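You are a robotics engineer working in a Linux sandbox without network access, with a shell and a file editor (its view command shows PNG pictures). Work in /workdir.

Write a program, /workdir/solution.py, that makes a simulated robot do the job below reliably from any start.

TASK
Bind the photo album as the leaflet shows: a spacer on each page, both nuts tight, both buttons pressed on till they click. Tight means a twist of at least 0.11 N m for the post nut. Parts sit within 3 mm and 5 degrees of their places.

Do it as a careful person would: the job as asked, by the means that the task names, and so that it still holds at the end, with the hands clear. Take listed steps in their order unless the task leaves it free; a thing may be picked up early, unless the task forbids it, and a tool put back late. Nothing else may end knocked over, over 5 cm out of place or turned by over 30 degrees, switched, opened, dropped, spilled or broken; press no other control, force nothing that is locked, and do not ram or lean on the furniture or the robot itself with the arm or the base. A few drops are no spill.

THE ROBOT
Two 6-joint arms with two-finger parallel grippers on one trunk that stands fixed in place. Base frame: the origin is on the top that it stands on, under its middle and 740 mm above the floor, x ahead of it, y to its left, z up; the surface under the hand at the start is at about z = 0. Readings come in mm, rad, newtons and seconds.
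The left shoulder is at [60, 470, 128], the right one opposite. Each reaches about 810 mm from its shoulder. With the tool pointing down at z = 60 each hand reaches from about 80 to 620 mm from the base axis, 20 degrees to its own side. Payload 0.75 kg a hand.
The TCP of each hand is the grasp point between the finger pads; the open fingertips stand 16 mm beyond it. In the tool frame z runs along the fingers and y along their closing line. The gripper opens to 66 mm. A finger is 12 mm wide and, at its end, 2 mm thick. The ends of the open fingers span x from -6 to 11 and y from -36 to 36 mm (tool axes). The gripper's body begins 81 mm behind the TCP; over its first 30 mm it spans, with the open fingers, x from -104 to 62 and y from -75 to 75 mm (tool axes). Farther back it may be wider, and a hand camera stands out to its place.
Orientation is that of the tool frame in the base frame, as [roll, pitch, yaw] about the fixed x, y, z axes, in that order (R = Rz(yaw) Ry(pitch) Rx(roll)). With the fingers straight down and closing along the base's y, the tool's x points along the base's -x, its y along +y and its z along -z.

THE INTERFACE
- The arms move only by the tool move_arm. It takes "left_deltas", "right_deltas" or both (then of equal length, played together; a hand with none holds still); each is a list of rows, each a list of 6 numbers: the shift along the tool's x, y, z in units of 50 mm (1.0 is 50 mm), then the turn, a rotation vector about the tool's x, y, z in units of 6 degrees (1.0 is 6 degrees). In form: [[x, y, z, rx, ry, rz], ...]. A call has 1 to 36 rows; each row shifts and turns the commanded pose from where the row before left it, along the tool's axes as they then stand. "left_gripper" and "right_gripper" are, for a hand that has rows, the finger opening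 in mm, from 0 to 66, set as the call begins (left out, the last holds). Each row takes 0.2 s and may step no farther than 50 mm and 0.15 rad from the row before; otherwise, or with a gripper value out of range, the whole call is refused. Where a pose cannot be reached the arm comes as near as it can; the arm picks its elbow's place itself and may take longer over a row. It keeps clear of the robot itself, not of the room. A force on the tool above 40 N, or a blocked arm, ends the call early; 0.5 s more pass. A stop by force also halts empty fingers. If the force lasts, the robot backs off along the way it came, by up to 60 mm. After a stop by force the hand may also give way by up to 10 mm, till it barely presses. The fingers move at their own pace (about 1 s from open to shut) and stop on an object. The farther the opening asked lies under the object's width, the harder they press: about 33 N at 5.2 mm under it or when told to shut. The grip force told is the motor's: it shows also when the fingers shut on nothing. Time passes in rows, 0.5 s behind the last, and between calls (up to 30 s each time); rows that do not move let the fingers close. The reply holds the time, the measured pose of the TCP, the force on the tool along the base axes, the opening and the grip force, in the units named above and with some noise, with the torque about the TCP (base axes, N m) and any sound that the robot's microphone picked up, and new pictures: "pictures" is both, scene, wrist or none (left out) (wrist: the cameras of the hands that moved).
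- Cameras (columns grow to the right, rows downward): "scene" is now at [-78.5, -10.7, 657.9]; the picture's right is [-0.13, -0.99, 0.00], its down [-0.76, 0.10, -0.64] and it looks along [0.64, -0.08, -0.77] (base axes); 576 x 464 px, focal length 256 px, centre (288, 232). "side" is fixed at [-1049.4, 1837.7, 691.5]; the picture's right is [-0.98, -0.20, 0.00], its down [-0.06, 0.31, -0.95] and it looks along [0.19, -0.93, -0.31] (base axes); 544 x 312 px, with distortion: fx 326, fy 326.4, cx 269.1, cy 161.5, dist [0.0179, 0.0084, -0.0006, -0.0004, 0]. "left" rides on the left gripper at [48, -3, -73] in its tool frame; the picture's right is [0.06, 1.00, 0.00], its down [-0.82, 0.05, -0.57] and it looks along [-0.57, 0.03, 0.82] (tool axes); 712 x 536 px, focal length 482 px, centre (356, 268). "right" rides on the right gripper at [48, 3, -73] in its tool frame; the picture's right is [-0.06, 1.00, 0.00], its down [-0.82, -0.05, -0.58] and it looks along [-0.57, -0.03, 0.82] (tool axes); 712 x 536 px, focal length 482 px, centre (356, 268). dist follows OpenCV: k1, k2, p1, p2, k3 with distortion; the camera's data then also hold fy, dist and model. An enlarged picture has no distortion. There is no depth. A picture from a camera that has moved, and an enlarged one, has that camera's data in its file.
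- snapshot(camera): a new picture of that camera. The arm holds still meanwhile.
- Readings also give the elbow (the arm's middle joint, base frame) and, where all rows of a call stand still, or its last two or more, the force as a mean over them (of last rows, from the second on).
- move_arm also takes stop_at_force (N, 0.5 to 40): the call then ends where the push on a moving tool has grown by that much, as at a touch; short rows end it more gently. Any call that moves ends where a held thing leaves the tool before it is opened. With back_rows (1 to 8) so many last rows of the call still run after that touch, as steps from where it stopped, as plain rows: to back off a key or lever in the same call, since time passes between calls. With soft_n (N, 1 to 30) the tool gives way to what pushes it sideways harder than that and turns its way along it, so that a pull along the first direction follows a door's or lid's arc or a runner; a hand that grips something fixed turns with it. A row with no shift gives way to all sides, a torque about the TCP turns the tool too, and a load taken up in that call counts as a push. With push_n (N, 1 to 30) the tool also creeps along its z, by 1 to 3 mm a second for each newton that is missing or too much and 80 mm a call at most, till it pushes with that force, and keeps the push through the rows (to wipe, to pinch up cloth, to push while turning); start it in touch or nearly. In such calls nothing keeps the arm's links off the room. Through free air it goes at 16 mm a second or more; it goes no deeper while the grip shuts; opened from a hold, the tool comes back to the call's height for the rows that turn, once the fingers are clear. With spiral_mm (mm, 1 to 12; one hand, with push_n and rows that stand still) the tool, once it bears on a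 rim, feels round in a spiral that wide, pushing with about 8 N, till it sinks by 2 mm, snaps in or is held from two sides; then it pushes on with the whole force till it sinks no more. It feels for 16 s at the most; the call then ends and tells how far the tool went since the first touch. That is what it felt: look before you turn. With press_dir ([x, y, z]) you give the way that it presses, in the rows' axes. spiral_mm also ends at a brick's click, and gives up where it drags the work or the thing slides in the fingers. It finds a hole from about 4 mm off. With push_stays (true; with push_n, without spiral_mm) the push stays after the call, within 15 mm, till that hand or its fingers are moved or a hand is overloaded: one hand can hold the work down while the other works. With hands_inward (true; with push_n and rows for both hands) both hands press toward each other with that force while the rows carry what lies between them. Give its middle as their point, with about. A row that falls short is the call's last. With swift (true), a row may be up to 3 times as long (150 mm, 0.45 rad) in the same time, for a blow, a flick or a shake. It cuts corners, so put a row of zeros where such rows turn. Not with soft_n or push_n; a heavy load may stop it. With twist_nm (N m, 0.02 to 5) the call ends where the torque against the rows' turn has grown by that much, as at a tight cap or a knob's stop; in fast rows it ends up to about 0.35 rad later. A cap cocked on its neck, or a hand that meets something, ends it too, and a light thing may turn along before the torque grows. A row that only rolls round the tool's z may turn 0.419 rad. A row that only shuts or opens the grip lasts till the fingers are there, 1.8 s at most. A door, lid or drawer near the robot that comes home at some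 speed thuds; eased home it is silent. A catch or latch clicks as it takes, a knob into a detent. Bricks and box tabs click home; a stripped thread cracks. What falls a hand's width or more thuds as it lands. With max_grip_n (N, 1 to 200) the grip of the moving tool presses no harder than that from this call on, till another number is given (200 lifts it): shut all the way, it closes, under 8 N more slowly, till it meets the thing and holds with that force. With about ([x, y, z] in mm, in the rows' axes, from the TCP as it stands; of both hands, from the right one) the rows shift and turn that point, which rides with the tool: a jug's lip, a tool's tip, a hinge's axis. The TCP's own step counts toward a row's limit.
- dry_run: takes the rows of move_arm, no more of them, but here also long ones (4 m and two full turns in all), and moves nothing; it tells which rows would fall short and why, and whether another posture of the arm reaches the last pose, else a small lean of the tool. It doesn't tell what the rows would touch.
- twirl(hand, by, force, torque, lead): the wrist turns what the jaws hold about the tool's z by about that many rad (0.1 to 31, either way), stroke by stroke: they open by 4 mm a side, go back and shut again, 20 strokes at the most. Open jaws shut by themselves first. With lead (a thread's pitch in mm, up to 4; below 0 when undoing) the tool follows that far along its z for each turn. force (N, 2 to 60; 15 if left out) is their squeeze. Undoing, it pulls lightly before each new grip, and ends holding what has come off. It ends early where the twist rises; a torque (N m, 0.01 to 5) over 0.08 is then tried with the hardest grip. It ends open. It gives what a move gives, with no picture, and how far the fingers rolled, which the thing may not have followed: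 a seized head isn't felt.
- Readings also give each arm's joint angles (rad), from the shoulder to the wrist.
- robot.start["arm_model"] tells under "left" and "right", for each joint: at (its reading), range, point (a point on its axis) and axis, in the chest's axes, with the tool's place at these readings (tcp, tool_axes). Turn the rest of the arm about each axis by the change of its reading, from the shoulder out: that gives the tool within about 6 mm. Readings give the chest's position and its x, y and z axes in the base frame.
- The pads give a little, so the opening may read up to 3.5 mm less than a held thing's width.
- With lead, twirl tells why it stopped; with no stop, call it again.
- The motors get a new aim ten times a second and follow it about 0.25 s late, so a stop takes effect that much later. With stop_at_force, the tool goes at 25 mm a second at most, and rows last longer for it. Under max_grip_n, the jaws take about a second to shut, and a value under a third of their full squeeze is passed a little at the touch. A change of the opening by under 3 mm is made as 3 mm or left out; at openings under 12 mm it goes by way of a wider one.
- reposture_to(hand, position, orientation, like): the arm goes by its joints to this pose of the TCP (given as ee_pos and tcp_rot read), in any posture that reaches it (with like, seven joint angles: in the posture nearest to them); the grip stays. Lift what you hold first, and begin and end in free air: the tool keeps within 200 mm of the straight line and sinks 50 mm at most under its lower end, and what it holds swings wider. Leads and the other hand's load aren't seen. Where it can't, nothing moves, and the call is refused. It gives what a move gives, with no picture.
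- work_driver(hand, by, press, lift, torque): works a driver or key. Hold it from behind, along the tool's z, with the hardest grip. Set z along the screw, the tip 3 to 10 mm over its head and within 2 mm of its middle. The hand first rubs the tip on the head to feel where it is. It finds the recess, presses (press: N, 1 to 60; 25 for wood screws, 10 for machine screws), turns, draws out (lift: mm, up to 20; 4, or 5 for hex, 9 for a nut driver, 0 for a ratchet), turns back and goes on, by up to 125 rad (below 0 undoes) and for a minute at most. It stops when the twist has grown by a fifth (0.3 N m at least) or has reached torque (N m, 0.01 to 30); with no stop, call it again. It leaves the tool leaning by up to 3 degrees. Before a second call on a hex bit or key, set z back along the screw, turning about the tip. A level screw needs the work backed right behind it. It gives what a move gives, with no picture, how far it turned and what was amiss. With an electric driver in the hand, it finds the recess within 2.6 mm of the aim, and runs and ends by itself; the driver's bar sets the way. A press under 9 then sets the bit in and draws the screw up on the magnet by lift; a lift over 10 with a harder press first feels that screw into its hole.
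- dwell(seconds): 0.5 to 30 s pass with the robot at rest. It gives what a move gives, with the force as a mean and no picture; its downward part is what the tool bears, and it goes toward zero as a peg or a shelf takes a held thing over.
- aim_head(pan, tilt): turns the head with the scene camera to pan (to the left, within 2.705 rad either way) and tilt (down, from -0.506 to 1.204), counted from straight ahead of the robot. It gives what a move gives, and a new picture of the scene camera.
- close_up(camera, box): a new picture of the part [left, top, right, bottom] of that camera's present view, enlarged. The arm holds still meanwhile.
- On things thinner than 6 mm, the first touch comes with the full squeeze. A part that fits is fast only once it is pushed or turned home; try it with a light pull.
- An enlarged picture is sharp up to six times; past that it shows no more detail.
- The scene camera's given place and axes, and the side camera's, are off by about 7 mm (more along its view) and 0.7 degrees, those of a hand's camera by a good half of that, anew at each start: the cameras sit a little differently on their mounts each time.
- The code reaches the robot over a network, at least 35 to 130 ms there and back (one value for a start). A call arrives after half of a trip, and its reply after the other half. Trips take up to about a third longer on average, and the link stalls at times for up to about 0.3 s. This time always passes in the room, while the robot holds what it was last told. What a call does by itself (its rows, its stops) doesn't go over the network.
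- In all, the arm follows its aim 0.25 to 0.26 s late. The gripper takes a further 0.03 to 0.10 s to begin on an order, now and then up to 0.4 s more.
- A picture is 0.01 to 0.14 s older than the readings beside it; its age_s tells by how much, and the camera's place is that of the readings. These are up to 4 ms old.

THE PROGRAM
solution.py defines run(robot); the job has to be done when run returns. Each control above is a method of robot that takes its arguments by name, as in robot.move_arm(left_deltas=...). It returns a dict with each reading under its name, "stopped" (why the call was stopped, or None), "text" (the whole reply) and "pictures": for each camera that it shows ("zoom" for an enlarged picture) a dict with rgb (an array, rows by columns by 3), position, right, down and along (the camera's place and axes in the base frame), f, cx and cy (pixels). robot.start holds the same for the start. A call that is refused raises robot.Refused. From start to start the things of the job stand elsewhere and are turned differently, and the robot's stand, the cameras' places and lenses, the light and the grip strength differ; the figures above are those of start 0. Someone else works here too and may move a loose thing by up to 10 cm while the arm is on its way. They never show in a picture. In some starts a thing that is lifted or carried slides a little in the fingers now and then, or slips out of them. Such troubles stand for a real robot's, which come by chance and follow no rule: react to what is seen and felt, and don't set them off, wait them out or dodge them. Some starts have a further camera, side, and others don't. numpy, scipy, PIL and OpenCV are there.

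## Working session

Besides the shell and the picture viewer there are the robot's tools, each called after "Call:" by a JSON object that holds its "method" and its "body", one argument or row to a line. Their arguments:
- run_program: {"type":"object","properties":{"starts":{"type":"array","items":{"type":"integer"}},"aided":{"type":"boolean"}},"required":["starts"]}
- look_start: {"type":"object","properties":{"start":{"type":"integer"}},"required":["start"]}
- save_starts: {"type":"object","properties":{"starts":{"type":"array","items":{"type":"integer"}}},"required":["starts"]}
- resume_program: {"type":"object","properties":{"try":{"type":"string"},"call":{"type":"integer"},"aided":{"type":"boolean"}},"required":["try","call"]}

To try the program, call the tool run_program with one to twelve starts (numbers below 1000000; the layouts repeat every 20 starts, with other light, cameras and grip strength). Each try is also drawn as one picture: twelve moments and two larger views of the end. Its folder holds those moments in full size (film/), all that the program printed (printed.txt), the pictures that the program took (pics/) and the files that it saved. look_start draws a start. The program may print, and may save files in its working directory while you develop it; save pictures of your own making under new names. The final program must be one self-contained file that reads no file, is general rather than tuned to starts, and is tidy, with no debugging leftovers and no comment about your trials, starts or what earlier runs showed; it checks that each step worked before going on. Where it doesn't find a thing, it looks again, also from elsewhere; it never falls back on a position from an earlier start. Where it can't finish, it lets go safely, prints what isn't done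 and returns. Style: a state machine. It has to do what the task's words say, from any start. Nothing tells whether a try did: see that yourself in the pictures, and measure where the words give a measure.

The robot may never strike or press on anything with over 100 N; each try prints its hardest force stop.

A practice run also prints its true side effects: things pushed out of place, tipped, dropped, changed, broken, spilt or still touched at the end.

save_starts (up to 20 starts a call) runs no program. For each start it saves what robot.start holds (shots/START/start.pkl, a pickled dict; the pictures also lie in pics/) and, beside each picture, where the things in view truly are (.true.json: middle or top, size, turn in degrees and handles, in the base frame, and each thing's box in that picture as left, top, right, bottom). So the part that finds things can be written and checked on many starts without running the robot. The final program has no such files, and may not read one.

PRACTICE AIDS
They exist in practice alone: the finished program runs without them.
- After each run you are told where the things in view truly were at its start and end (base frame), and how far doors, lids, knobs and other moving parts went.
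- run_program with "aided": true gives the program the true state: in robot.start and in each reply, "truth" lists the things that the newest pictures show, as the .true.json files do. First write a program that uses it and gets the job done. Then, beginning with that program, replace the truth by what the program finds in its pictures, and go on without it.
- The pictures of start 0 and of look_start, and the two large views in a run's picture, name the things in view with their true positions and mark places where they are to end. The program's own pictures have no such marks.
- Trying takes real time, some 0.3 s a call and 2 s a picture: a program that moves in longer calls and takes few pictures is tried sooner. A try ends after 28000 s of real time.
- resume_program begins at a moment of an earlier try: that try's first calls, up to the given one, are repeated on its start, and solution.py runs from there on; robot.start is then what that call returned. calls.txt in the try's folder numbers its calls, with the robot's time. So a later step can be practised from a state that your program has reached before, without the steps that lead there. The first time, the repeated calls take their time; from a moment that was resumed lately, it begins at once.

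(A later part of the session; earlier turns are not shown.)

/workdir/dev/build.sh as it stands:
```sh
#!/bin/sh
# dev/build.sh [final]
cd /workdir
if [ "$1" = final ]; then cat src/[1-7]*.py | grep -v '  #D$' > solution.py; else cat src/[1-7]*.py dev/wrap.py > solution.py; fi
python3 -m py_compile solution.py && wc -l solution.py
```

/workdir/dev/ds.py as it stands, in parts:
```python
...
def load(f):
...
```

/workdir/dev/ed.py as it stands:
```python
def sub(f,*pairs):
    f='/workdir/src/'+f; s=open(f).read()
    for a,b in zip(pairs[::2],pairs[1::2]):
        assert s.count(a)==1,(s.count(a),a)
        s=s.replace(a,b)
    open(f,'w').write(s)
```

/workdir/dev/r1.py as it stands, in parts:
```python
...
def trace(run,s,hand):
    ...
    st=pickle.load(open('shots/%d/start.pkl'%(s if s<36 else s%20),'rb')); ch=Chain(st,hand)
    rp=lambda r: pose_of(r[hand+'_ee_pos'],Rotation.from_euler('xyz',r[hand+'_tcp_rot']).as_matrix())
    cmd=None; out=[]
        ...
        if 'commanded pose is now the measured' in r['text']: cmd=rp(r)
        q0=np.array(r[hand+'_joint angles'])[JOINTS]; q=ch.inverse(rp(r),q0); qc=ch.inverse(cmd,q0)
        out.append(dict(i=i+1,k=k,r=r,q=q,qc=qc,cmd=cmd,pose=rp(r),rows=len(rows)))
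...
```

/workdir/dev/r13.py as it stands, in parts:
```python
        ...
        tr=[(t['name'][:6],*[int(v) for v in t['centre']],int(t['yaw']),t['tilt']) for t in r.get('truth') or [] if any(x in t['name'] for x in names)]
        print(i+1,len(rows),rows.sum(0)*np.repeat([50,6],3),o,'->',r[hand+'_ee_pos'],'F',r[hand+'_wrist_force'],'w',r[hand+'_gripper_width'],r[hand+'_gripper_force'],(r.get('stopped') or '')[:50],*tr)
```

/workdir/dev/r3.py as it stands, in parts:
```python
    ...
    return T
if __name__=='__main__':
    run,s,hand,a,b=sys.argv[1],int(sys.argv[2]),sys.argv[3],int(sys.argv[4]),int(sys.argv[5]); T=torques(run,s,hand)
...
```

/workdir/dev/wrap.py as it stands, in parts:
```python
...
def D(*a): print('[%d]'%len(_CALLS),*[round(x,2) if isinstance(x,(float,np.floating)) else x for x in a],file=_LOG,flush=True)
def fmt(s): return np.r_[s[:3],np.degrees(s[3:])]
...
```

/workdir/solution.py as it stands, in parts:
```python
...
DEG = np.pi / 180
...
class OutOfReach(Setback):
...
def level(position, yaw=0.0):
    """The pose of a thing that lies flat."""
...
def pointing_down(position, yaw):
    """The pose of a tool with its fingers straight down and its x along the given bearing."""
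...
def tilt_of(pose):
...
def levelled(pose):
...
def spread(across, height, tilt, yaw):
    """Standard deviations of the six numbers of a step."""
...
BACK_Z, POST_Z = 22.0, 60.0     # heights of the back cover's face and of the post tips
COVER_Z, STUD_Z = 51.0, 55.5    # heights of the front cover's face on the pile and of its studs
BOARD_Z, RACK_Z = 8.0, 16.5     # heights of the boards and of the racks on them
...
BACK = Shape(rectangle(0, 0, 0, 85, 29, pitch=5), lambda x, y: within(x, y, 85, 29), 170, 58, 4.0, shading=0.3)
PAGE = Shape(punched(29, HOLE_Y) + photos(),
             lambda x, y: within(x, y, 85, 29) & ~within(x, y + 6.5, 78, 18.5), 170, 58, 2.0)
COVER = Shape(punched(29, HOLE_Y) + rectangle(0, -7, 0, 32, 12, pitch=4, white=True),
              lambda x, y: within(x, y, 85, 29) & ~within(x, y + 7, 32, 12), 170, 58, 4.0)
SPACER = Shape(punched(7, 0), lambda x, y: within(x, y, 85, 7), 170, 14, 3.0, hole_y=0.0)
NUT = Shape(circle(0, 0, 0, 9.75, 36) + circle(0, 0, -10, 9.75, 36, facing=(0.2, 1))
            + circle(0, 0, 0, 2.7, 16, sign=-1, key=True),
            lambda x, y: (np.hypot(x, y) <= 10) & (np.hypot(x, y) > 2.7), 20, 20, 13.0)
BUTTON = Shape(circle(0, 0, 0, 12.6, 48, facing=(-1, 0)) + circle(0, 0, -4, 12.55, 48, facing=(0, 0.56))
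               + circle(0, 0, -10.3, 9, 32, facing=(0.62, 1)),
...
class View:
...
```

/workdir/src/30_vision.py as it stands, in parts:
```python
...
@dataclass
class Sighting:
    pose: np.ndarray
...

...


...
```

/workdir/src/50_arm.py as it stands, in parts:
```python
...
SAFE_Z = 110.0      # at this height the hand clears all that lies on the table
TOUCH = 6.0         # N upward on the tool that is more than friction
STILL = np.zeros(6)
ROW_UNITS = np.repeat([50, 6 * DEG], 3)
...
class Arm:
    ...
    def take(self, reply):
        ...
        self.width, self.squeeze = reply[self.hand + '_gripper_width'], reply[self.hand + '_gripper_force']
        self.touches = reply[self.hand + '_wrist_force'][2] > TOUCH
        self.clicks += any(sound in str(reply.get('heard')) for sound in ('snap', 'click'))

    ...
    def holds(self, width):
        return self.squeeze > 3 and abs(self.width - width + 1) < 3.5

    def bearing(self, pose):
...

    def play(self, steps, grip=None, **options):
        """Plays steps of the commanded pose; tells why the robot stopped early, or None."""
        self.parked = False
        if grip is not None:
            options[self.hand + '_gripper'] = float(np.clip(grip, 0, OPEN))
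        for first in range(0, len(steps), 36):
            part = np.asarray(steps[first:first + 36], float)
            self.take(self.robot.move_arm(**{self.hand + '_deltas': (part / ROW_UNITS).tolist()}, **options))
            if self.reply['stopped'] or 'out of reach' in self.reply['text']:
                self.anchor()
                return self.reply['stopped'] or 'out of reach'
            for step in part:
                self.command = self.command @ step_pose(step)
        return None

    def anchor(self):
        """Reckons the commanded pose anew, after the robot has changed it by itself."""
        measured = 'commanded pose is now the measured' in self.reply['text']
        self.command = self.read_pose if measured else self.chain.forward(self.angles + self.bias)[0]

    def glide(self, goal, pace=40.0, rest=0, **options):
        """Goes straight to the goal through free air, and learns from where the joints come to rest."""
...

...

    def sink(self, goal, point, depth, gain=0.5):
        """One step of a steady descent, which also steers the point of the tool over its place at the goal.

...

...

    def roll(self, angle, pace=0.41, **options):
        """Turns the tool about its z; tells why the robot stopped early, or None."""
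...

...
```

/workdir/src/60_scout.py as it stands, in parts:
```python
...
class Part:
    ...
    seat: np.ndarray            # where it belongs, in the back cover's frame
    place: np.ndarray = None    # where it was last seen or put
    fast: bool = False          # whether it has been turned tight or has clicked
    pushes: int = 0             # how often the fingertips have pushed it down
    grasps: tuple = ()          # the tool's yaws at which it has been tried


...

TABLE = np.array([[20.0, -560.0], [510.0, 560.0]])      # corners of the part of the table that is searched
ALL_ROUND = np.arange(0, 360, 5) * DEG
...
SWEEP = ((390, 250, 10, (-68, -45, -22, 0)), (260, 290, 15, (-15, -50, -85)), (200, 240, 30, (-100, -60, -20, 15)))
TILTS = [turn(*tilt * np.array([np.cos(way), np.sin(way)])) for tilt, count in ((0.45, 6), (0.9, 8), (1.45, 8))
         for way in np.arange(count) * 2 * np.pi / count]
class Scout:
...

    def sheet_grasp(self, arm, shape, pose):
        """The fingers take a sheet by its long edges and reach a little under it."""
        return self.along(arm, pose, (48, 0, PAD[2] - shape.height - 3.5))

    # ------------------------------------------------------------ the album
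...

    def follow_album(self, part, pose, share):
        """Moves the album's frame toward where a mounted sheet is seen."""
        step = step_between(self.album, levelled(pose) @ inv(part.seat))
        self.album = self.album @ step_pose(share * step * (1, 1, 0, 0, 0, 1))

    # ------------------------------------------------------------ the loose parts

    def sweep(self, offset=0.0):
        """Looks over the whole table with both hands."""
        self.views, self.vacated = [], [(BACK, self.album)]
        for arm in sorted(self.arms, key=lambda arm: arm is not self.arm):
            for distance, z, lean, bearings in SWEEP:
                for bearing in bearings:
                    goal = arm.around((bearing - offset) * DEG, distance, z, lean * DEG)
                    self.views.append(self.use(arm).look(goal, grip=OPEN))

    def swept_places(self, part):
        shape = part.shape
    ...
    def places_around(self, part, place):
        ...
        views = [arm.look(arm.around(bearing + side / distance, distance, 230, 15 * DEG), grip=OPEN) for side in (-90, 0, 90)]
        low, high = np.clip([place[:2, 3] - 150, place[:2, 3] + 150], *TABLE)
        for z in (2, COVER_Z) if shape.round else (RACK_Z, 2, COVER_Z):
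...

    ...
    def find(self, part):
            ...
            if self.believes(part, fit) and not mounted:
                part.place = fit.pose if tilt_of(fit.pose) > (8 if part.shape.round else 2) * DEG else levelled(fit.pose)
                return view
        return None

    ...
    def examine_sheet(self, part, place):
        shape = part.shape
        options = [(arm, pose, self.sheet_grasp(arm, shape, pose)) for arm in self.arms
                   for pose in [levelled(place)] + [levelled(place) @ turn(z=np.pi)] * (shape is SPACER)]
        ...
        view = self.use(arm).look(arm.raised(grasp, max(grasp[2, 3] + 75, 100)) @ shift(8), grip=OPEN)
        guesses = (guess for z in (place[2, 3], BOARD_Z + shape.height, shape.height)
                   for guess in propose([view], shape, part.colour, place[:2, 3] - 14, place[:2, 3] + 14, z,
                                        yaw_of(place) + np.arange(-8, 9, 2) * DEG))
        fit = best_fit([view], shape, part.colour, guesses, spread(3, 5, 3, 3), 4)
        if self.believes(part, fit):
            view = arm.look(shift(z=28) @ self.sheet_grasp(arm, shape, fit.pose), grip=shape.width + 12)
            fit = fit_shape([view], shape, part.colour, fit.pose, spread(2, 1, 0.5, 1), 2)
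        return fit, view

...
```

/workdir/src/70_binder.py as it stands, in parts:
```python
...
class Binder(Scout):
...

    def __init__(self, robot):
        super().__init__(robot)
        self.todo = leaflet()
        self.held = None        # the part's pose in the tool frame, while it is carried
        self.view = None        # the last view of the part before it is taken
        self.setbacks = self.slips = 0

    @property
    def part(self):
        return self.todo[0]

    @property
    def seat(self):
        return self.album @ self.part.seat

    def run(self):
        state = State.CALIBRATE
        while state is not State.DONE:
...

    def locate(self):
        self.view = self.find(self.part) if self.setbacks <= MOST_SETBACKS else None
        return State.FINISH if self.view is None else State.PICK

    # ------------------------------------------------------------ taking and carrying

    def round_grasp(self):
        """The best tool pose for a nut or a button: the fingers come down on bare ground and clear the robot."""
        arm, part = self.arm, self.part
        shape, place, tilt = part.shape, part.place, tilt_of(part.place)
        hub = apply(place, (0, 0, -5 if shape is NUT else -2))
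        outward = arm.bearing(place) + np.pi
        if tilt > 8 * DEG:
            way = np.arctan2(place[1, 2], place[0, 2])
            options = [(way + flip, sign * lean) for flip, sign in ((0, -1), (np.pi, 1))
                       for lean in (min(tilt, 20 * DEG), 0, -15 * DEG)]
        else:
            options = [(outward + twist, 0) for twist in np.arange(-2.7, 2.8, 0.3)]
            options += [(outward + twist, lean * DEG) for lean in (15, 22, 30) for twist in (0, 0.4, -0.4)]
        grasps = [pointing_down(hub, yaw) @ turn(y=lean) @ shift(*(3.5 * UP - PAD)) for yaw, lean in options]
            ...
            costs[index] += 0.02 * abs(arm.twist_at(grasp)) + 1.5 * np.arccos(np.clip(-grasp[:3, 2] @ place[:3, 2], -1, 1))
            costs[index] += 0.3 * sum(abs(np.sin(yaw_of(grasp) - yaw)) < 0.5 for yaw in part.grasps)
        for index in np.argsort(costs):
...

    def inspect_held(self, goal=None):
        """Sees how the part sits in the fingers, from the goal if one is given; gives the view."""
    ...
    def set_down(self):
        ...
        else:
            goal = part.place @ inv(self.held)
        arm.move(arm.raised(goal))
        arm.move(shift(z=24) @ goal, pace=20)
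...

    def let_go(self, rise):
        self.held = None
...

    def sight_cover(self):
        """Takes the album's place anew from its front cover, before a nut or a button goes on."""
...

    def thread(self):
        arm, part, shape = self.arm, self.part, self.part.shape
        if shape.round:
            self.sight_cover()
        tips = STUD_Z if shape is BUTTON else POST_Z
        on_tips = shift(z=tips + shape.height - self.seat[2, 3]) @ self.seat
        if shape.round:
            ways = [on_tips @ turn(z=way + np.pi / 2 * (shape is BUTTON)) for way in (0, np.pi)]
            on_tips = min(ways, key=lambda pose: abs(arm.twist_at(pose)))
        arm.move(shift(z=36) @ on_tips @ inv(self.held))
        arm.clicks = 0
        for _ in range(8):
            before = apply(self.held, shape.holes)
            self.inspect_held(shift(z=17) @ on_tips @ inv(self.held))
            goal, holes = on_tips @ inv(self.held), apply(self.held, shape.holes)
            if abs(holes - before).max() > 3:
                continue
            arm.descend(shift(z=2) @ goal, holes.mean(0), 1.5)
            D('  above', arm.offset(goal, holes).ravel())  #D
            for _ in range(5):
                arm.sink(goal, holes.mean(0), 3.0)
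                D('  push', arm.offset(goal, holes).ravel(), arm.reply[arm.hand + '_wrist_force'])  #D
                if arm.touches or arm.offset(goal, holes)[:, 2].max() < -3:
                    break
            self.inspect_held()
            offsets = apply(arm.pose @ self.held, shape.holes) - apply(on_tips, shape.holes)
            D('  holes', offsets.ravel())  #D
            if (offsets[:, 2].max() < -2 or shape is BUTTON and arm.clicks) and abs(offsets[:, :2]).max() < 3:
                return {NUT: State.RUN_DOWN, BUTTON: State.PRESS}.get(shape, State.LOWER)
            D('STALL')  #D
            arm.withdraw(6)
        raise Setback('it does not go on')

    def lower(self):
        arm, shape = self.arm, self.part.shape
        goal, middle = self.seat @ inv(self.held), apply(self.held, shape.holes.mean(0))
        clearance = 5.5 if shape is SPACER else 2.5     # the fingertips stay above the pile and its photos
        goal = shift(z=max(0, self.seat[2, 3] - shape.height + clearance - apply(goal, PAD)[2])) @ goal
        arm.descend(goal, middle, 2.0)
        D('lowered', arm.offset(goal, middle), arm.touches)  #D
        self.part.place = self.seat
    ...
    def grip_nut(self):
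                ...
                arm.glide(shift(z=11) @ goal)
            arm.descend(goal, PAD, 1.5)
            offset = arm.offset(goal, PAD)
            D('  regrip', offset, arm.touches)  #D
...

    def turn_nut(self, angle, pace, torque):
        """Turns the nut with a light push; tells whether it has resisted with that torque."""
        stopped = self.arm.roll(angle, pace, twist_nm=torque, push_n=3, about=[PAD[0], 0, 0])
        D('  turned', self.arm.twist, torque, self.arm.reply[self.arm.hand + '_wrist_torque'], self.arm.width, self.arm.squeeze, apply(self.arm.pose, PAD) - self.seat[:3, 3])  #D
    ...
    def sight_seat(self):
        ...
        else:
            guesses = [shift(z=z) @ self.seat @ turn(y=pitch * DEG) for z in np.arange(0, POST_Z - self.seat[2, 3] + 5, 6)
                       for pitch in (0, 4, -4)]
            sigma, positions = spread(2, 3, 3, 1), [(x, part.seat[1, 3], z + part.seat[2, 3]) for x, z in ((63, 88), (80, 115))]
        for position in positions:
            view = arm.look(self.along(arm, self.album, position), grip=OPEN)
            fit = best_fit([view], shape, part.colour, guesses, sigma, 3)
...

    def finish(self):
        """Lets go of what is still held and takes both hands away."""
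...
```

```bash
cd /workdir; export OMP_NUM_THREADS=1; cat > dev/b3.py <<'E'
import pickle,numpy as np,glob
np.set_printoptions(precision=1,suppress=True,linewidth=200)
X=[]
for f in glob.glob('runs/02[13]_*/calls.pkl'):
    last={}
    for c in pickle.load(open(f,'rb')):
        n,k,r=c[:3]
        for h,sd in (('left',1),('right',-1)):
            if n=='move_arm' and h+'_deltas' in k:
                p=np.array(r[h+'_ee_pos'])
                if h in last and p[2]-last[h][2]<-2.5 and np.hypot(*(p-last[h])[:2])<10 and (p[2]>85 or (p[2]>38 and abs(p[1])>130)): X.append((np.hypot(p[0]-60,p[1]-sd*470),r[h+'_wrist_force'][2]))
                last[h]=p
X=np.array(X)
for a,b in ((100,170),(170,220),(220,280),(280,340),(340,400),(400,460),(460,520),(520,600)):
    x=X[(X[:,0]>a)&(X[:,0]<=b),1]
    if len(x): print(a,b,len(x),np.percentile(x,[0,10,50,90,100]))
E
python3 dev/b3.py
```

```text
100 170 22 [-0.2  2.2  2.8  3.5  3.7]
170 220 30 [-0.4  1.2  2.5  2.9  3.1]
220 280 118 [-1.3  0.8  2.6  3.1  3.6]
280 340 171 [-1.1  0.4  2.3  3.2  4.3]
340 400 117 [-1.4 -0.   1.7  3.1  4. ]
400 460 49 [-8.7  0.6  2.   3.   9.1]
460 520 146 [-2.5 -0.6  1.7  2.6  3.5]
520 600 118 [-2.8 -1.5  1.5  2.8  3.5]
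```

```bash
cd /workdir; python3 - <<'E'
import sys; sys.path.insert(0,'dev')
from ed import sub
f='50_arm.py'
sub(f,"""TOUCH = 6.0         # N upward on the tool that is more than friction
""","""STIFFNESS = 135e3   # N mm for each rad by which shoulder or elbow lags
""","""        self.touches = reply[self.hand + '_wrist_force'][2] > TOUCH
""","""        self.force = np.array(reply[self.hand + '_wrist_force'])
""","""        return self.squeeze > 3 and abs(self.width - width + 1) < 3.5
""","""        return self.squeeze > 3 and -4.5 < self.width - width < 0.6
""")
f='src/'+f
a=open(f).read()
i=a.index("    def play(self"); j=a.index("    def glide(self")
a=a[:i]+'''    def play(self, steps, grip=None, **options):
        """Plays steps of the commanded pose and keeps track of it; tells why the robot stopped early, or None."""
        self.parked = False
        if grip is not None:
            options[self.hand + '_gripper'] = float(np.clip(grip, 0, OPEN))
        pivot = shift(*options.get('about', ()))
        for first in range(0, len(steps), 36):
            part = np.asarray(steps[first:first + 36], float)
            self.take(self.robot.move_arm(**{self.hand + '_deltas': (part / ROW_UNITS).tolist()}, **options))
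            if self.reply['stopped'] or 'out of reach' in self.reply['text']:
                self.command, self.bias = self.read_pose, np.zeros(6)
                return self.reply['stopped'] or 'out of reach'
            for step in part:
                self.command = self.command @ pivot @ step_pose(step) @ inv(pivot)
        if 'push_n' in options:
            self.command = self.command @ shift(z=step_between(self.command, self.read_pose)[2] + 8)
        return None

'''+a[j:]
i=a.index("    def sink(self"); j=a.index("    def roll(self")
a=a[:i]+'''    def sink(self, goal, point, depth, loose):
        """One step of a steady descent, which also steers the point of the tool to within loose of its place.

        The wrist does the steering, so that no big joint has to reverse.
        """
        lever = self.pose[:3, :3] @ (point + WRIST * UP)
        yaw = UP * np.clip(0.9 * wrapped(yaw_of(goal) - yaw_of(self.pose)), -0.05, 0.05)
        amiss = -self.offset(goal, point)[:2]
        amiss *= 0.9 * np.clip(norm(amiss) - loose, 0, 6) / max(norm(amiss), 1e-6)
        swing = yaw + np.cross(UP, np.r_[amiss, 0] - np.cross(yaw, lever)) / lever[2]
        wrist = pose_of(apply(self.command, (0, 0, -WRIST)))
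        end = shift(z=-depth) @ wrist @ turn(*swing) @ inv(wrist) @ self.command
        count = max(1, round(depth / 3.5))
        stopped = self.play([step_between(self.command, end) / count] * count)
        if stopped:
            raise Setback(stopped)

    def descend(self, goal, point, slack, force=5.0, loose=0.0):
        """Comes down on the goal until the point is within slack of its height, or the tool is held up with the force."""
        height = self.offset(goal, point)[2]
        for _ in range(20):
            if height < slack:
                break
            self.sink(goal, point, np.clip(height / 2.5, 3.0, 7.0), loose)
            before, height = height, self.offset(goal, point)[2]
            D('    sink', self.offset(goal, point), self.force)  #D
            if self.force[2] > force + 5 * (before - height > 1):
                break

    def relief(self):
        """The step that takes up the lag of shoulder and elbow, so that both begin to lift the tool together."""
        pose, points, axes = self.chain.forward(self.angles)
        levers = np.cross(axes, apply(pose, (0, 0, -WRIST)) - points)[:3]
        lifting = np.sign(np.linalg.lstsq(levers.T, UP, rcond=None)[0])
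        change = np.r_[0, (lifting * PLAY[:3] + levers @ self.force / STIFFNESS)[1:], 0, 0.004, 0]
        return step_between(pose, self.chain.forward(self.angles + np.clip(change, -0.06, 0.06))[0])

    def withdraw(self, height, grip=None):
        """Lifts the tool straight out of a touch, until it has risen by the height."""
        end = self.pose[2, 3] + height
        up = np.r_[self.command[2, :3], 0, 0, 0]
        steps = [STILL] * (grip is not None) + [self.relief()]
        D('    rise from', self.pose[:3, 3], end, self.force, fmt(steps[-1]))  #D
        for _ in range(6):
            rise = max(end + 2 - self.pose[2, 3], 0)
            count = int(rise / 12) + 1
            self.play(steps + [up * rise / count] * count, grip)
            D('    rise', self.pose[:3, 3], self.force)  #D
            if self.pose[2, 3] > end - 1:
                break
            steps, grip = [], None

'''+a[j:]
open(f,'w').write(a)
E
export OMP_NUM_THREADS=1; cat > dev/b4.py <<'E'
import sys; sys.path.insert(0,'dev')
from r1 import *
np.set_printoptions(precision=1,suppress=True,linewidth=200)
# compare relief's joint change with lag, around first lowering in start 15
st=pickle.load(open('shots/15/start.pkl','rb'))
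for hand in('right','left'):
  ch=Chain(st,hand); T=trace('023',15,hand)
  X=[]
  for t in T[:330]:
    if t['q'] is None or t['qc'] is None: continue
    pose,points,axes=ch.forward(t['q']); F=np.array(t['r'][hand+'_wrist_force'])
    levers=np.cross(axes,apply(pose,(0,0,-WRIST))-points)[:3]
    X.append(np.r_[(t['qc']-t['q'])[:3]*1e3,levers@F/STIFFNESS*1e3,np.sign(np.linalg.lstsq(levers.T,UP,rcond=None)[0])])
  X=np.array(X); d=np.diff(X,axis=0)
  for j in range(3): print(hand,j,np.polyfit(d[:,3+j],d[:,j],1),np.corrcoef(d[:,3+j],d[:,j])[0,1],X[:,6+j].mean(),X[:,3+j].mean())
# lag along z after push calls
T=trace('023',15,'left')
for t in T:
    if 'push_n' in t['k']: print(t['i'],t['r']['left_wrist_force'],t['r']['stopped'] is not None,step_between(t['cmd'],t['pose'])[:3])
E
python3 dev/b4.py
```

```text
right 0 [-0.5 -0. ] -0.3268297879861018 0.006060606060606061 -0.1569346072780671
right 1 [-0.8  0. ] -0.795983422041165 -0.9575757575757575 -0.9857129555251835
right 2 [-0.8 -0. ] -0.7169658697537611 -1.0 -2.0909630241444526
left 0 [-0.4 -0.1] -0.31212242276031626 -0.06060606060606061 0.8323161827672796
left 1 [-0.7  0. ] -0.7293014831228373 -0.7454545454545455 1.3802764454519343
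left 2 [-1.1  0. ] -0.4542899629218863 -1.0 -1.1099078915918068
423 [2.3, -4.5, 7.1] False [-1.4  6.9 15. ]
434 [1.0, -2.0, 6.6] False [-1.7  8.6 19.4]
445 [3.3, -4.5, 5.9] False [-3.8 10.9 31.6]
454 [-1.2, 0.7, 3.4] False [-4.3 10.9 42.4]
464 [2.7, -4.4, 5.0] False [-5.1 14.6 50.3]
474 [-1.1, 0.4, 2.2] False [-5.7 15.4 52.1]
484 [1.7, -1.9, 2.3] True [0. 0. 0.]
492 [1.1, -4.7, 10.2] False [5.7 0.7 1.1]
502 [0.2, -0.3, -0.3] True [0. 0. 0.]
517 [1.8, -2.0, 1.3] True [0. 0. 0.]
```

```bash
cd /workdir; python3 - <<'E'
import sys; sys.path.insert(0,'dev')
from ed import sub
sub('60_scout.py',
"""    place: np.ndarray = None    # where it was last seen or put
""","""    home: np.ndarray = None     # where it was first seen
    place: np.ndarray = None    # where it was last seen or put
""",
"""    grasps: tuple = ()          # the tool's yaws at which it has been tried
""","""    misses: tuple = ()          # the tool's poses at which it could not be taken
""",
"TABLE = np.array([[20.0, -560.0], [510.0, 560.0]])      # corners","TABLE = np.array([[-60.0, -620.0], [560.0, 620.0]])     # corners",
'''    def sheet_grasp(self, arm, shape, pose):
        """The fingers take a sheet by its long edges and reach a little under it."""
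        return self.along(arm, pose, (48, 0, PAD[2] - shape.height - 3.5))
''','''    def sheet_grasp(self, arm, part, pose):
        """The fingers take a sheet by its long edges and reach a little under it; after a miss, at another place."""
        tilt = np.cross(UP, pose[:3, 2])
        flatter = shift(*pose[:3, 3]) @ turn(*-tilt * np.clip(1 - 0.3 / max(norm(tilt), 1e-6), 0, 1)) @ pose_of(rotation=pose[:3, :3])
        return self.along(arm, flatter, (SHEET_GRIPS[len(part.misses) % len(SHEET_GRIPS)], 0, PAD[2] - part.shape.height - 3.5))
''',
"""TILTS = [""","""SHEET_GRIPS = (48, 48, 26, 56)      # from a sheet's middle; its rack stands in between
TILTS = [""",
'''    def follow_album(self, part, pose, share):
        """Moves the album's frame toward where a mounted sheet is seen."""
        step = step_between(self.album, levelled(pose) @ inv(part.seat))
        self.album = self.album @ step_pose(share * step * (1, 1, 0, 0, 0, 1))
''','''    def follow_album(self, part, pose, share):
        """Moves the album's frame toward where a mounted sheet is seen."""
        step = step_between(self.album, levelled(pose) @ inv(part.seat))
        self.album = self.album @ step_pose(share * step * (1, 1, 0, 0, 0, 1))

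    def sight_album(self, view, reach):
        """Takes the album's place anew from its topmost leaf, if the view shows that within reach of its old place."""
        leaves = [done for done in self.mounted if done.shape in (PAGE, COVER)]
        top = leaves[-1] if leaves else Part('the back cover', BACK, 'white', np.eye(4))
        pose = self.album @ top.seat
        guesses = [pose] + propose([view], top.shape, top.colour, pose[:2, 3] - reach, pose[:2, 3] + reach, pose[2, 3],
                                   yaw_of(pose) + np.linspace(-1, 1, 21) * reach / 200)
        fit = best_fit([view], top.shape, top.colour, guesses, spread(2, 0.5, 0.3, 1), 3)
        D('album', fit.support, fit.count, fit.keys, fmt(step_between(pose, fit.pose)))  #D
        if fit.sure(0.7, 20 if reach < 10 else 55) and fit.keys > 0.3:
            self.follow_album(top, fit.pose, 1.0)
''',
"""                part.place = fit.pose if tilt_of(fit.pose) > (8 if part.shape.round else 2) * DEG else levelled(fit.pose)
""","""                part.place = fit.pose if tilt_of(fit.pose) > (8 if part.shape.round else 2) * DEG else levelled(fit.pose)
                part.home = part.place if part.home is None else part.home
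""",
"self.sheet_grasp(arm, shape, pose)) for arm","self.sheet_grasp(arm, part, pose)) for arm",
"""        guesses = (guess for z in (place[2, 3], BOARD_Z + shape.height, shape.height)
                   for guess in propose([view], shape, part.colour, place[:2, 3] - 14, place[:2, 3] + 14, z,
                                        yaw_of(place) + np.arange(-8, 9, 2) * DEG))
        fit = best_fit([view], shape, part.colour, guesses, spread(3, 5, 3, 3), 4)
        if self.believes(part, fit):
            view = arm.look(shift(z=28) @ self.sheet_grasp(arm, shape, fit.pose), grip=shape.width + 12)
""","""        flat = [guess for z in (place[2, 3], BOARD_Z + shape.height, shape.height)
                for guess in propose([view], shape, part.colour, place[:2, 3] - 14, place[:2, 3] + 14, z,
                                     yaw_of(place) + np.arange(-8, 9, 2) * DEG)]
        rolls = (25, -25, 50, -50) if shape is SPACER else (9, -9, 18, -18)
        tilts = [turn(x=roll * DEG) for roll in rolls] + [turn(y=pitch * DEG) for pitch in (5, -5, 11, -11, 18, -18)]
        leaning = [guess @ tilt for guess in flat[:2] for tilt in tilts]
        fit = best_fit([view], shape, part.colour, flat + leaning, spread(3, 5, 3, 3), 4)
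        if self.believes(part, fit):
            view = arm.look(shift(z=28) @ self.sheet_grasp(arm, part, fit.pose), grip=shape.width + 12)
""")

f='src/70_binder.py'; a=open(f).read()
def rep(start,end,new):
    global a
    i=a.index(start); j=a.index(end,i) if end else len(a)
    a=a[:i]+new+a[j:]
rep("    def __init__(self, robot):","    @property\n    def part",'''    def __init__(self, robot):
        super().__init__(robot)
        self.todo = leaflet()
        self.held = None        # the part's pose in the tool frame, while it is carried
        self.view = None        # the last view of the part before it is taken
        self.offered = False    # whether it has been brought to its seat since it was last found
        self.setbacks = self.slips = 0

''')
rep("    def locate(self):","    # ------------------------------------------------------------ taking",'''    def locate(self):
        self.view = self.find(self.part) if self.setbacks <= MOST_SETBACKS else None
        if self.view is None:
            return State.FINISH
        self.offered = self.is_on(self.part.place)
        self.setbacks += self.offered
        return State.CHECK if self.offered else State.PICK

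    def is_on(self, pose):
        """Whether the part, at this pose, is on its posts or its stud."""
        offsets = apply(pose, self.part.shape.holes) - apply(self.seat, self.part.shape.holes)
        tips = self.tips - self.seat[2, 3] + self.part.shape.height
        return norm(offsets[:, :2], axis=1).max() < 3.5 and -3 < offsets[:, 2].max() < tips - 1

''')
a=a.replace('''    def run(self):
        state''','''    @property
    def tips(self):
        """The height of the posts or the stud that the part goes on."""
        return STUD_Z if self.part.shape is BUTTON else POST_Z

    def run(self):
        state''')
rep("            costs[index] += 0.3 * sum(","    def inspect_held",'''            costs[index] += 0.3 * sum(norm(step_between(miss, grasp)[3:] * (4, 4, 1)) < 0.7 for miss in part.misses)
        for index in np.argsort(costs):
            beyond = shift(12 * np.cos(outward), 12 * np.sin(outward), -8) @ grasps[index]
            if arm.reaches(grasps[index]) and arm.clears(arm.raised(beyond), beyond):
                D('grasp', costs, index, np.degrees(options[index]))  #D
                return grasps[index]
        raise OutOfReach(arm.hand)

    def approach_round(self):
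        """Brings the open fingers close over a nut or a button and looks once more; gives the grasp."""
        arm, part, grasp = self.arm, self.part, self.round_grasp()
        part.misses += (grasp,)
        arm.move(arm.raised(grasp), grip=part.shape.width + 14)
        view = arm.look(shift(z=24) @ grasp, pace=20)
        fit = fit_shape([view], part.shape, part.colour, part.place, spread(2, 0.5, 1, 1), 3)
        D('last look', fit.support, fit.count, fmt(step_between(part.place, fit.pose)))  #D
        if not fit.sure(0.4, 12):
            raise Setback('it is no longer there')
        moved = shift(*fit.pose[:2, 3] - part.place[:2, 3])
        part.place = moved @ part.place
        return moved @ grasp

    def pick(self):
        arm, part, shape = self.arm, self.part, self.part.shape
        if shape.round:
            grasp = self.approach_round()
        else:
            grasp = self.sheet_grasp(arm, part, part.place)
            part.misses += (grasp,)
        arm.descend(grasp, PAD, 1.2)
        D('down', arm.offset(grasp, PAD), arm.force)  #D
        if arm.offset(grasp, PAD)[2] > (2.5 if shape.round else 3.2 + shape.height):
            raise Setback('the fingers do not come down beside it')
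        arm.grip(shape.width - (4.5 if shape.round else 3.5))
        D('shut', arm.width, arm.squeeze, arm.offset(grasp, PAD))  #D
        if not arm.holds(shape.width):
            raise Setback('the fingers have not taken it')
        self.held, part.misses = inv(arm.pose) @ part.place, ()
        if shape.round:
            slant = np.arctan2(-self.held[0, 2], -self.held[2, 2])
            self.held = shift(self.held[0, 3], 0, self.held[2, 3]) @ turn(y=slant) @ pointing_down((0, 0, 0), 0)
        arm.withdraw(20)
        arm.glide(arm.raised(grasp), pace=25)
        return State.SET_DOWN if self.askew or (shape.round and arm is not self.arm_for(part)) else State.THREAD

    @property
    def askew(self):
        """Whether the part leans too much in the fingers to be mounted."""
        return np.pi - tilt_of(self.held) > (6 if self.part.shape.round else 8) * DEG

''')
rep("        else:\n            goal = part.place @ inv(self.held)","    def let_go",'''        else:
            part.place = part.home if arm.reaches(part.home @ inv(self.held)) else levelled(part.place)
            goal = part.place @ inv(self.held)
        arm.move(arm.raised(goal))
        arm.move(shift(z=24) @ goal, pace=20)
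        arm.descend(goal, foot, 0.5)
        D('set', arm.offset(goal, foot), arm.force)  #D
        self.let_go(30)
        return State.LOCATE

''')
rep("    def sight_cover","    def turn_nut",'''    def thread(self):
        arm, part, shape = self.arm, self.part, self.part.shape
        if shape.round:
            arm.move(self.along(arm, self.album, (62, part.seat[1, 3] / 2, 105)))
            self.sight_album(self.inspect_held(), 4)
        on_tips = shift(z=self.tips + shape.height - self.seat[2, 3]) @ self.seat
        if shape.round:
            ways = [on_tips @ turn(z=way + np.pi / 2 * (shape is BUTTON)) for way in (0, np.pi)]
            on_tips = min(ways, key=lambda pose: abs(arm.twist_at(pose)))
        arm.move(shift(z=36) @ on_tips @ inv(self.held))
        arm.clicks = 0
        for _ in range(7):
            before = apply(self.held, shape.holes)
            self.inspect_held(shift(z=17) @ on_tips @ inv(self.held))
            if self.askew:
                self.setbacks += 1
                return State.SET_DOWN
            if abs(apply(self.held, shape.holes) - before).max() < 3 and self.feel_on(on_tips):
                return {NUT: State.RUN_DOWN, BUTTON: State.PRESS}.get(shape, State.LOWER)
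        raise Setback('it does not go on')

    def feel_on(self, on_tips):
        """Lowers the held part past the tips and tells whether it has gone on; if not, lifts it off again.

        While only one hole of a sheet is on, the sheet is swung a little about that one.
        """
        arm, shape = self.arm, self.part.shape
        self.offered, pivot = True, shape.holes.mean(0)
        for depth, swing in ((3.0, 0), (6.0, 0.5), (9.0, -0.5)):
            goal = on_tips @ shift(*pivot) @ turn(z=swing * DEG) @ shift(*-pivot) @ inv(self.held)
            arm.descend(shift(z=-depth - 1) @ goal, apply(self.held, pivot), 1.0)
            self.inspect_held()
            offsets = apply(arm.pose @ self.held, shape.holes) - apply(on_tips, shape.holes)
            on = ((offsets[:, 2] < -2) | (arm.clicks > 0)) & (norm(offsets[:, :2], axis=1) < 3)
            D('  holes', offsets.ravel(), on, arm.force)  #D
            if on.all():
                return True
            if not on.any() or arm.force[2] > 9:
                break
            pivot = shape.holes[on.argmax()]
        D('STALL')  #D
        arm.withdraw(4 - min(offsets[:, 2].min(), 0))
        return False

    def lower(self):
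        arm, shape = self.arm, self.part.shape
        goal, middle = self.seat @ inv(self.held), apply(self.held, shape.holes.mean(0))
        clearance = 5.5 if shape is SPACER else 2.5     # the fingertips stay above the pile and its photos
        goal = shift(z=max(0, self.seat[2, 3] - shape.height + clearance - apply(goal, PAD)[2])) @ goal
        arm.descend(goal, middle, 2.0, force=8, loose=0.7)
        D('lowered', arm.offset(goal, middle), arm.force)  #D
        self.part.place = self.seat
        self.let_go(25)
        return State.CHECK

    def grip_nut(self):
        """Lets go of the nut, rolls the wrist back above it and grips it hard again."""
        arm, clear = self.arm, POST_Z + 11
        self.part.place, self.held = self.seat, None
        for attempt in range(4):
            arm.withdraw(max(clear - apply(arm.pose, PAD)[2], 0), NUT.width + 18)
            if attempt == 0:
                arm.roll(arm.twist - STROKE - 0.05)
            goal = pointing_down(np.r_[self.seat[:2, 3], COVER_Z + 5.5], yaw_of(arm.pose)) @ shift(*-PAD)
            if norm(arm.offset(goal, PAD)[:2]) > 3 or tilt_of(inv(goal) @ arm.pose) > 1.5 * DEG:
                arm.glide(shift(z=clear + 3 - apply(goal, PAD)[2]) @ goal)
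            arm.descend(goal, PAD, 1.5)
            offset = arm.offset(goal, PAD)
            D('  regrip', offset, tilt_of(inv(goal) @ arm.pose) / DEG, arm.force)  #D
            if norm(offset[:2]) < 2 and -3.5 < offset[2] < 2:
                arm.grip(0)
                if not arm.holds(NUT.width):
                    raise Setback('the fingers have not taken it')
                return
        raise Setback('the fingers do not come down beside it')

''')
a=a.replace("        arm.descend(goal, PAD, 1.5)\n        if shape is BUTTON:","        arm.descend(goal, PAD, 1.5, force=8)\n        if shape is BUTTON:")
rep("            guesses = [shift(z=z) @ self.seat @ turn(y=pitch","    def finish",'''            spine = shift(*shape.holes.mean(0))
            guesses = [shift(z=z) @ self.seat @ spine @ turn(roll * DEG, pitch * DEG) @ inv(spine) for roll in (0, 10, 20)
                       for z in np.arange(0, POST_Z - self.seat[2, 3] + 5, 6) for pitch in (0, 4, -4)]
            sigma, positions = spread(2, 3, 3, 1), [(x, part.seat[1, 3], z + part.seat[2, 3]) for x, z in ((63, 88), (80, 115))]
        for again, position in enumerate(positions):
            view = arm.look(self.along(arm, self.album, position), grip=OPEN)
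            if again:
                before = self.album
                self.sight_album(view, 100)
                guesses = [self.album @ inv(before) @ guess for guess in guesses]
            fit = best_fit([view], shape, part.colour, guesses, sigma, 3)
            D('seat', fit.support, fit.count, fit.keys, fit.colour, fmt(step_between(self.seat, fit.pose)))  #D
            if self.believes(part, fit) and self.is_on(fit.pose):
                return fit.pose
        return None

    def check(self):
        part, shape = self.part, self.part.shape
        if self.setbacks > MOST_SETBACKS:
            return State.FINISH
        pose = self.sight_seat()
        if pose is None and not part.fast:
            self.setbacks += 1
            return State.LOCATE
        part.place = pose = self.seat if pose is None else pose
        high = (apply(pose, shape.holes) - apply(self.seat, shape.holes))[:, 2].max()
        if shape is NUT and (not part.fast or high > 2):
            self.setbacks += 1
            return State.RUN_DOWN
        if part.pushes < 2 and (not part.fast if shape is BUTTON else high > 4):
            return State.PUSH
        if shape is BUTTON and not part.fast and high > 1:
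            raise Setback('it has not clicked')
        if not shape.round:
            self.follow_album(part, pose, 0.5)
        self.mounted.append(self.todo.pop(0))
        self.setbacks = self.slips = 0
        self.offered = False
        return State.LOCATE if self.todo else State.FINISH

    def recover(self):
        arm, part = self.arm, self.part
        if not self.views:
            return State.CALIBRATE
        if self.held is not None:
            if arm.holds(part.shape.width):
                arm.withdraw(max(POST_Z + 25 - apply(arm.pose, PAD)[2], 0))
                return State.SET_DOWN
            lost = arm.pose @ self.held
            part.place = level(np.r_[lost[:2, 3], BOARD_Z + part.shape.height], yaw_of(lost))
        self.held = None
        arm.withdraw(25, max(arm.width, part.shape.width) + 10)
        return State.CHECK if self.offered else State.LOCATE

''')
open(f,'w').write(a)
E
dev/build.sh; python3 dev/flakes.py solution.py; grep -n "touches\|TOUCH\|grasps\b" src/*.py
```

```text
1452 solution.py
unused local u propose
unused local v propose
unused local posts strangeness
unused local x strangeness
unused local distance places_around
unused local bearing places_around
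unused local tilts examine_sheet
unused local hub round_grasp
unused local way round_grasp
unused local patch round_grasp
unused local pivot inspect_held
unused local lean set_down
unused local spine sight_seat
unused local before sight_seat
unused globals ['_time']
unused attrs {'recover', 'locate', 'survey', 'finish', 'push', 'pick', '__getattr__', 'thread', 'press', 'tighten', 'set_down', 'run_down', 'check', 'calibrate', 'last'}
unknown attrs {'PRIOR'}
long lines [357, 827, 828, 925, 951, 952, 993, 1120, 1300, 1328, 1363, 1435, 1444]
src/70_binder.py:106:        grasps = [pointing_down(hub, yaw) @ turn(y=lean) @ shift(*(3.5 * UP - PAD)) for yaw, lean in options]
src/70_binder.py:110:        for index, grasp in enumerate(grasps):
src/70_binder.py:114:            beyond = shift(12 * np.cos(outward), 12 * np.sin(outward), -8) @ grasps[index]
src/70_binder.py:115:            if arm.reaches(grasps[index]) and arm.clears(arm.raised(beyond), beyond):
src/70_binder.py:117:                return grasps[index]
```

```bash
cd /workdir; for d in runs/023_*; do echo $d $(stat -c %y $d/solution.py | cut -c12-19) $(stat -c %y $d/calls.pkl | cut -c12-19) $(stat -c %y $d/film.png | cut -c12-19) $(tail -1 $d/calls.txt); done
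python3 - <<'E'
import sys; sys.path.insert(0,'dev')
from ed import sub
sub('60_scout.py',
"TABLE = np.array([[-60.0, -620.0], [560.0, 620.0]])     # corners","TABLE = np.array([[20.0, -560.0], [510.0, 560.0]])      # corners",
"place[:2, 3] + 150], *TABLE)","place[:2, 3] + 150], TABLE[0] - 80, TABLE[1] + 80)",
"""        pose = self.album @ top.seat
""","""        pose = self.album @ top.seat
        for done in self.mounted:
            if done.seat[2, 3] > top.seat[2, 3]:
                view.hide(apply(self.album @ done.seat, done.shape.points))
""",
"20 if reach < 10 else 55) and fit.keys > 0.3:","20 if reach < 10 else 55) and (top.shape is BACK or fit.colour == top.colour):")
sub('70_binder.py',
"""        for again, position in enumerate(positions):
""","""        for position in positions:
""",
"""            if again:
                before = self.album
                self.sight_album(view, 100)
                guesses = [self.album @ inv(before) @ guess for guess in guesses]
""","",
"""                return fit.pose
        return None
""","""                return fit.pose
        self.sight_album(view, 100)
        return None
""",
"""        arm.withdraw(20)
        arm.glide(arm.raised(grasp), pace=25)
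""","""        arm.withdraw(20)
        if not arm.holds(shape.width):
            raise Setback('it has left the fingers')
        arm.glide(arm.raised(grasp), pace=25)
""",
"        outward = arm.bearing(place) + np.pi","        inward = arm.bearing(place) + np.pi",
"[(outward + twist, 0)","[(inward + twist, 0)","[(outward + twist, lean * DEG)","[(inward + twist, lean * DEG)",
"12 * np.cos(outward), 12 * np.sin(outward)","12 * np.cos(inward), 12 * np.sin(inward)")
E
dev/build.sh; cat dev/mock.py 2>/dev/null | head -5; ls dev
```

```text
runs/023_start0 18:46:19 19:41:20 00:00:00 989 1294.2 s move_arm
runs/023_start101 18:45:46 19:55:27 00:00:00 962 1455.4 s move_arm
runs/023_start106 18:45:46 19:15:27 00:00:00 488 804.5 s move_arm
runs/023_start11 18:46:22 19:37:08 00:00:00 890 1197.5 s move_arm
runs/023_start15 18:46:23 19:39:44 00:00:00 871 1326.8 s move_arm
runs/023_start17 18:45:45 18:56:43 00:00:00 132 343.3 s move_arm
runs/023_start3 18:45:45 19:34:24 00:00:00 836 1051.2 s move_arm
runs/023_start8 18:46:20 19:37:14 00:00:00 849 1116.7 s move_arm
1454 solution.py
T023.pkl
b1.py
b2.py
b3.py
b4.py
base.py
build.sh
c1.py
c2.py
c3.py
carve.py
ds.py
e1.py
e2.py
e3.py
e4.py
e5.py
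e6.py
e7.py
ed.py
flakes.py
g1.py
g2.py
g3.py
g4.py
h1.py
h2.py
j1.py
j2.py
k1.py
k2.py
k3.py
k4.py
k5.py
k6.py
k7.py
k8.py
lib.py
m1.py
m2.py
m3.py
m4.py
mkres.py
mont.py
n1.py
n10.py
n2.py
n3.py
n4.py
n5.py
n6.py
n7.py
n8.py
n9.py
old_vision.py
p1.py
p2.py
q1.py
r1.py
r10.py
r11.py
r12.py
r13.py
r14.py
r15.py
r2.py
r3.py
r4.py
r5.py
r6.py
r7.py
r8.py
r9.py
replay.py
s1.py
t1.py
t2.py
t3.py
t4.py
wrap.py
```

```bash
cd /workdir; export OMP_NUM_THREADS=1; cat > dev/mock.py <<'E'
# crude smoke test: perfect arm, stubbed vision
import sys,pickle,random,numpy as np,io,contextlib
src=''.join(open(f).read() for f in sorted(__import__('glob').glob('/workdir/src/[1-7]*.py')))
G={'D':(print if len(sys.argv)>2 else lambda *a:None),'fmt':lambda s:s,'__name__':'m'}
import types; m=types.ModuleType('m'); sys.modules['m']=m; m.__dict__.update(G); exec(compile(src,'all.py','exec'),m.__dict__); G=m.__dict__
open('/tmp/all.py','w').write(src)
from scipy.spatial.transform import Rotation as R
st=pickle.load(open('/workdir/shots/0/start.pkl','rb')); P=float(sys.argv[1]); random.seed(int(P*1000))
class Refused(Exception): pass
class Robot:
    Refused=Refused; start=st
    def __init__(s):
        s.ch={h:G['Chain'](st,h) for h in('left','right')}; s.q={h:np.array(st[h+'_joint angles'])[G['JOINTS']] for h in s.ch}
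        s.p={h:s.ch[h].forward(s.q[h])[0] for h in s.ch}; s.w={h:66. for h in s.ch}; s.n=0; s.t=0
    def reply(s,**k):
        r=dict(st,text='',stopped=None,clock=s.t); r.update(k)
        for h in s.ch:
            q=s.ch[h].inverse(s.p[h],s.q[h]); s.q[h]=s.q[h] if q is None else q
            r[h+'_ee_pos']=s.p[h][:3,3]; r[h+'_tcp_rot']=R.from_matrix(s.p[h][:3,:3]).as_euler('xyz'); r[h+'_joint angles']=np.insert(s.q[h],2,0)
            W=B.part.shape.width if B and B.todo else 0
            r[h+'_gripper_width']=max(s.w[h],W-1); r[h+'_gripper_force']=10*(s.w[h]<W-1)*(random.random()>P/3)
        return r
    def move_arm(s,**k):
        s.n+=1; s.t+=.5
        for h in s.ch:
            for row in k.get(h+'_deltas',()):
                row=np.array(row)*G['ROW_UNITS']; s.t+=.2
                assert np.isfinite(row).all() and np.linalg.norm(row[:3])<=50 and (np.linalg.norm(row[3:])<=.15 or abs(row[5])<=.419 and not row[:5].any()),row
                pv=G['shift'](*k.get('about',())); s.p[h]=s.p[h]@pv@G['step_pose'](row)@np.linalg.inv(pv)
                q=s.ch[h].inverse(s.p[h],s.q[h]); s.q[h]=s.q[h] if q is None else q
            s.w[h]=k.get(h+'_gripper',s.w[h])
        if 'twist_nm' in k and random.random()<.4: return s.reply(stopped='torque')
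        if k.get('push_n',0)>10 and random.random()<.5: return s.reply(heard='snap')
        return s.reply()
    def dry_run(s,**k): return dict(text='')
    def aim_head(s,**k): return s.reply()
    def snapshot(s,**k): return s.reply()
B=None; rb=Robot(); B=G['Binder'](rb); lv=G['level']
homes={'PAGE':lv((352,-279,18.5),-1.55),'SPACER':lv((405,392,19.5),0),'COVER':lv((442,-278,20.5),-1.55),'NUT':lv((160,361,21)),'BUTTON':lv((305,-477,10))}
def fit(views,shape,colour,guess,sigma,reach=3):
    ok=random.random()>P
    return G['Sighting'](guess,.95*ok,100*ok,1.,colour,np.eye(6)*100)
def propose(views,shape,colour,low,high,z,yaws,most=1,least=.1,ignored=()):
    if np.max(np.array(high)-low)>450: return [next(v for k,v in homes.items() if G[k] is shape)]
    return [lv(np.r_[(np.array(low)+high)/2,z],yaws[len(yaws)//2])]
G['fit_shape']=fit; G['propose']=propose
def cal(self): self.album=lv((375,-30,22),-np.pi/2); return G['State'].SURVEY
G['Binder'].calibrate=cal
B.run(); print(rb.n,rb.t)
E
python3 dev/mock.py 0; for p in 0.1 0.2 0.3; do python3 dev/mock.py $p | tail -7 | cut -c1-200; done
```

```text
The album is bound.
714 1000.800000000061
the right nut, tighten: it does not get tight
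the right nut, tighten: it does not get tight
the right nut, tighten: it does not get tight
the right nut, tighten: it does not get tight
the right nut, tighten: it does not get tight
Not done: the right nut, the red button, the yellow button.
832 1151.2000000000833
the right nut, pick: it is no longer there
the right nut, thread: it has left the fingers
the red button, pick: it is no longer there
the red button, pick: the fingers have not taken it
the yellow button, pick: it is no longer there
The album is bound.
755 1073.5000000000746
the right nut, thread: it has left the fingers
the right nut, run_down: the fingers have not taken it
the right nut, run_down: the fingers have not taken it
the red button, pick: the fingers have not taken it
the yellow button, pick: it is no longer there
The album is bound.
1057 1476.1000000001332
```

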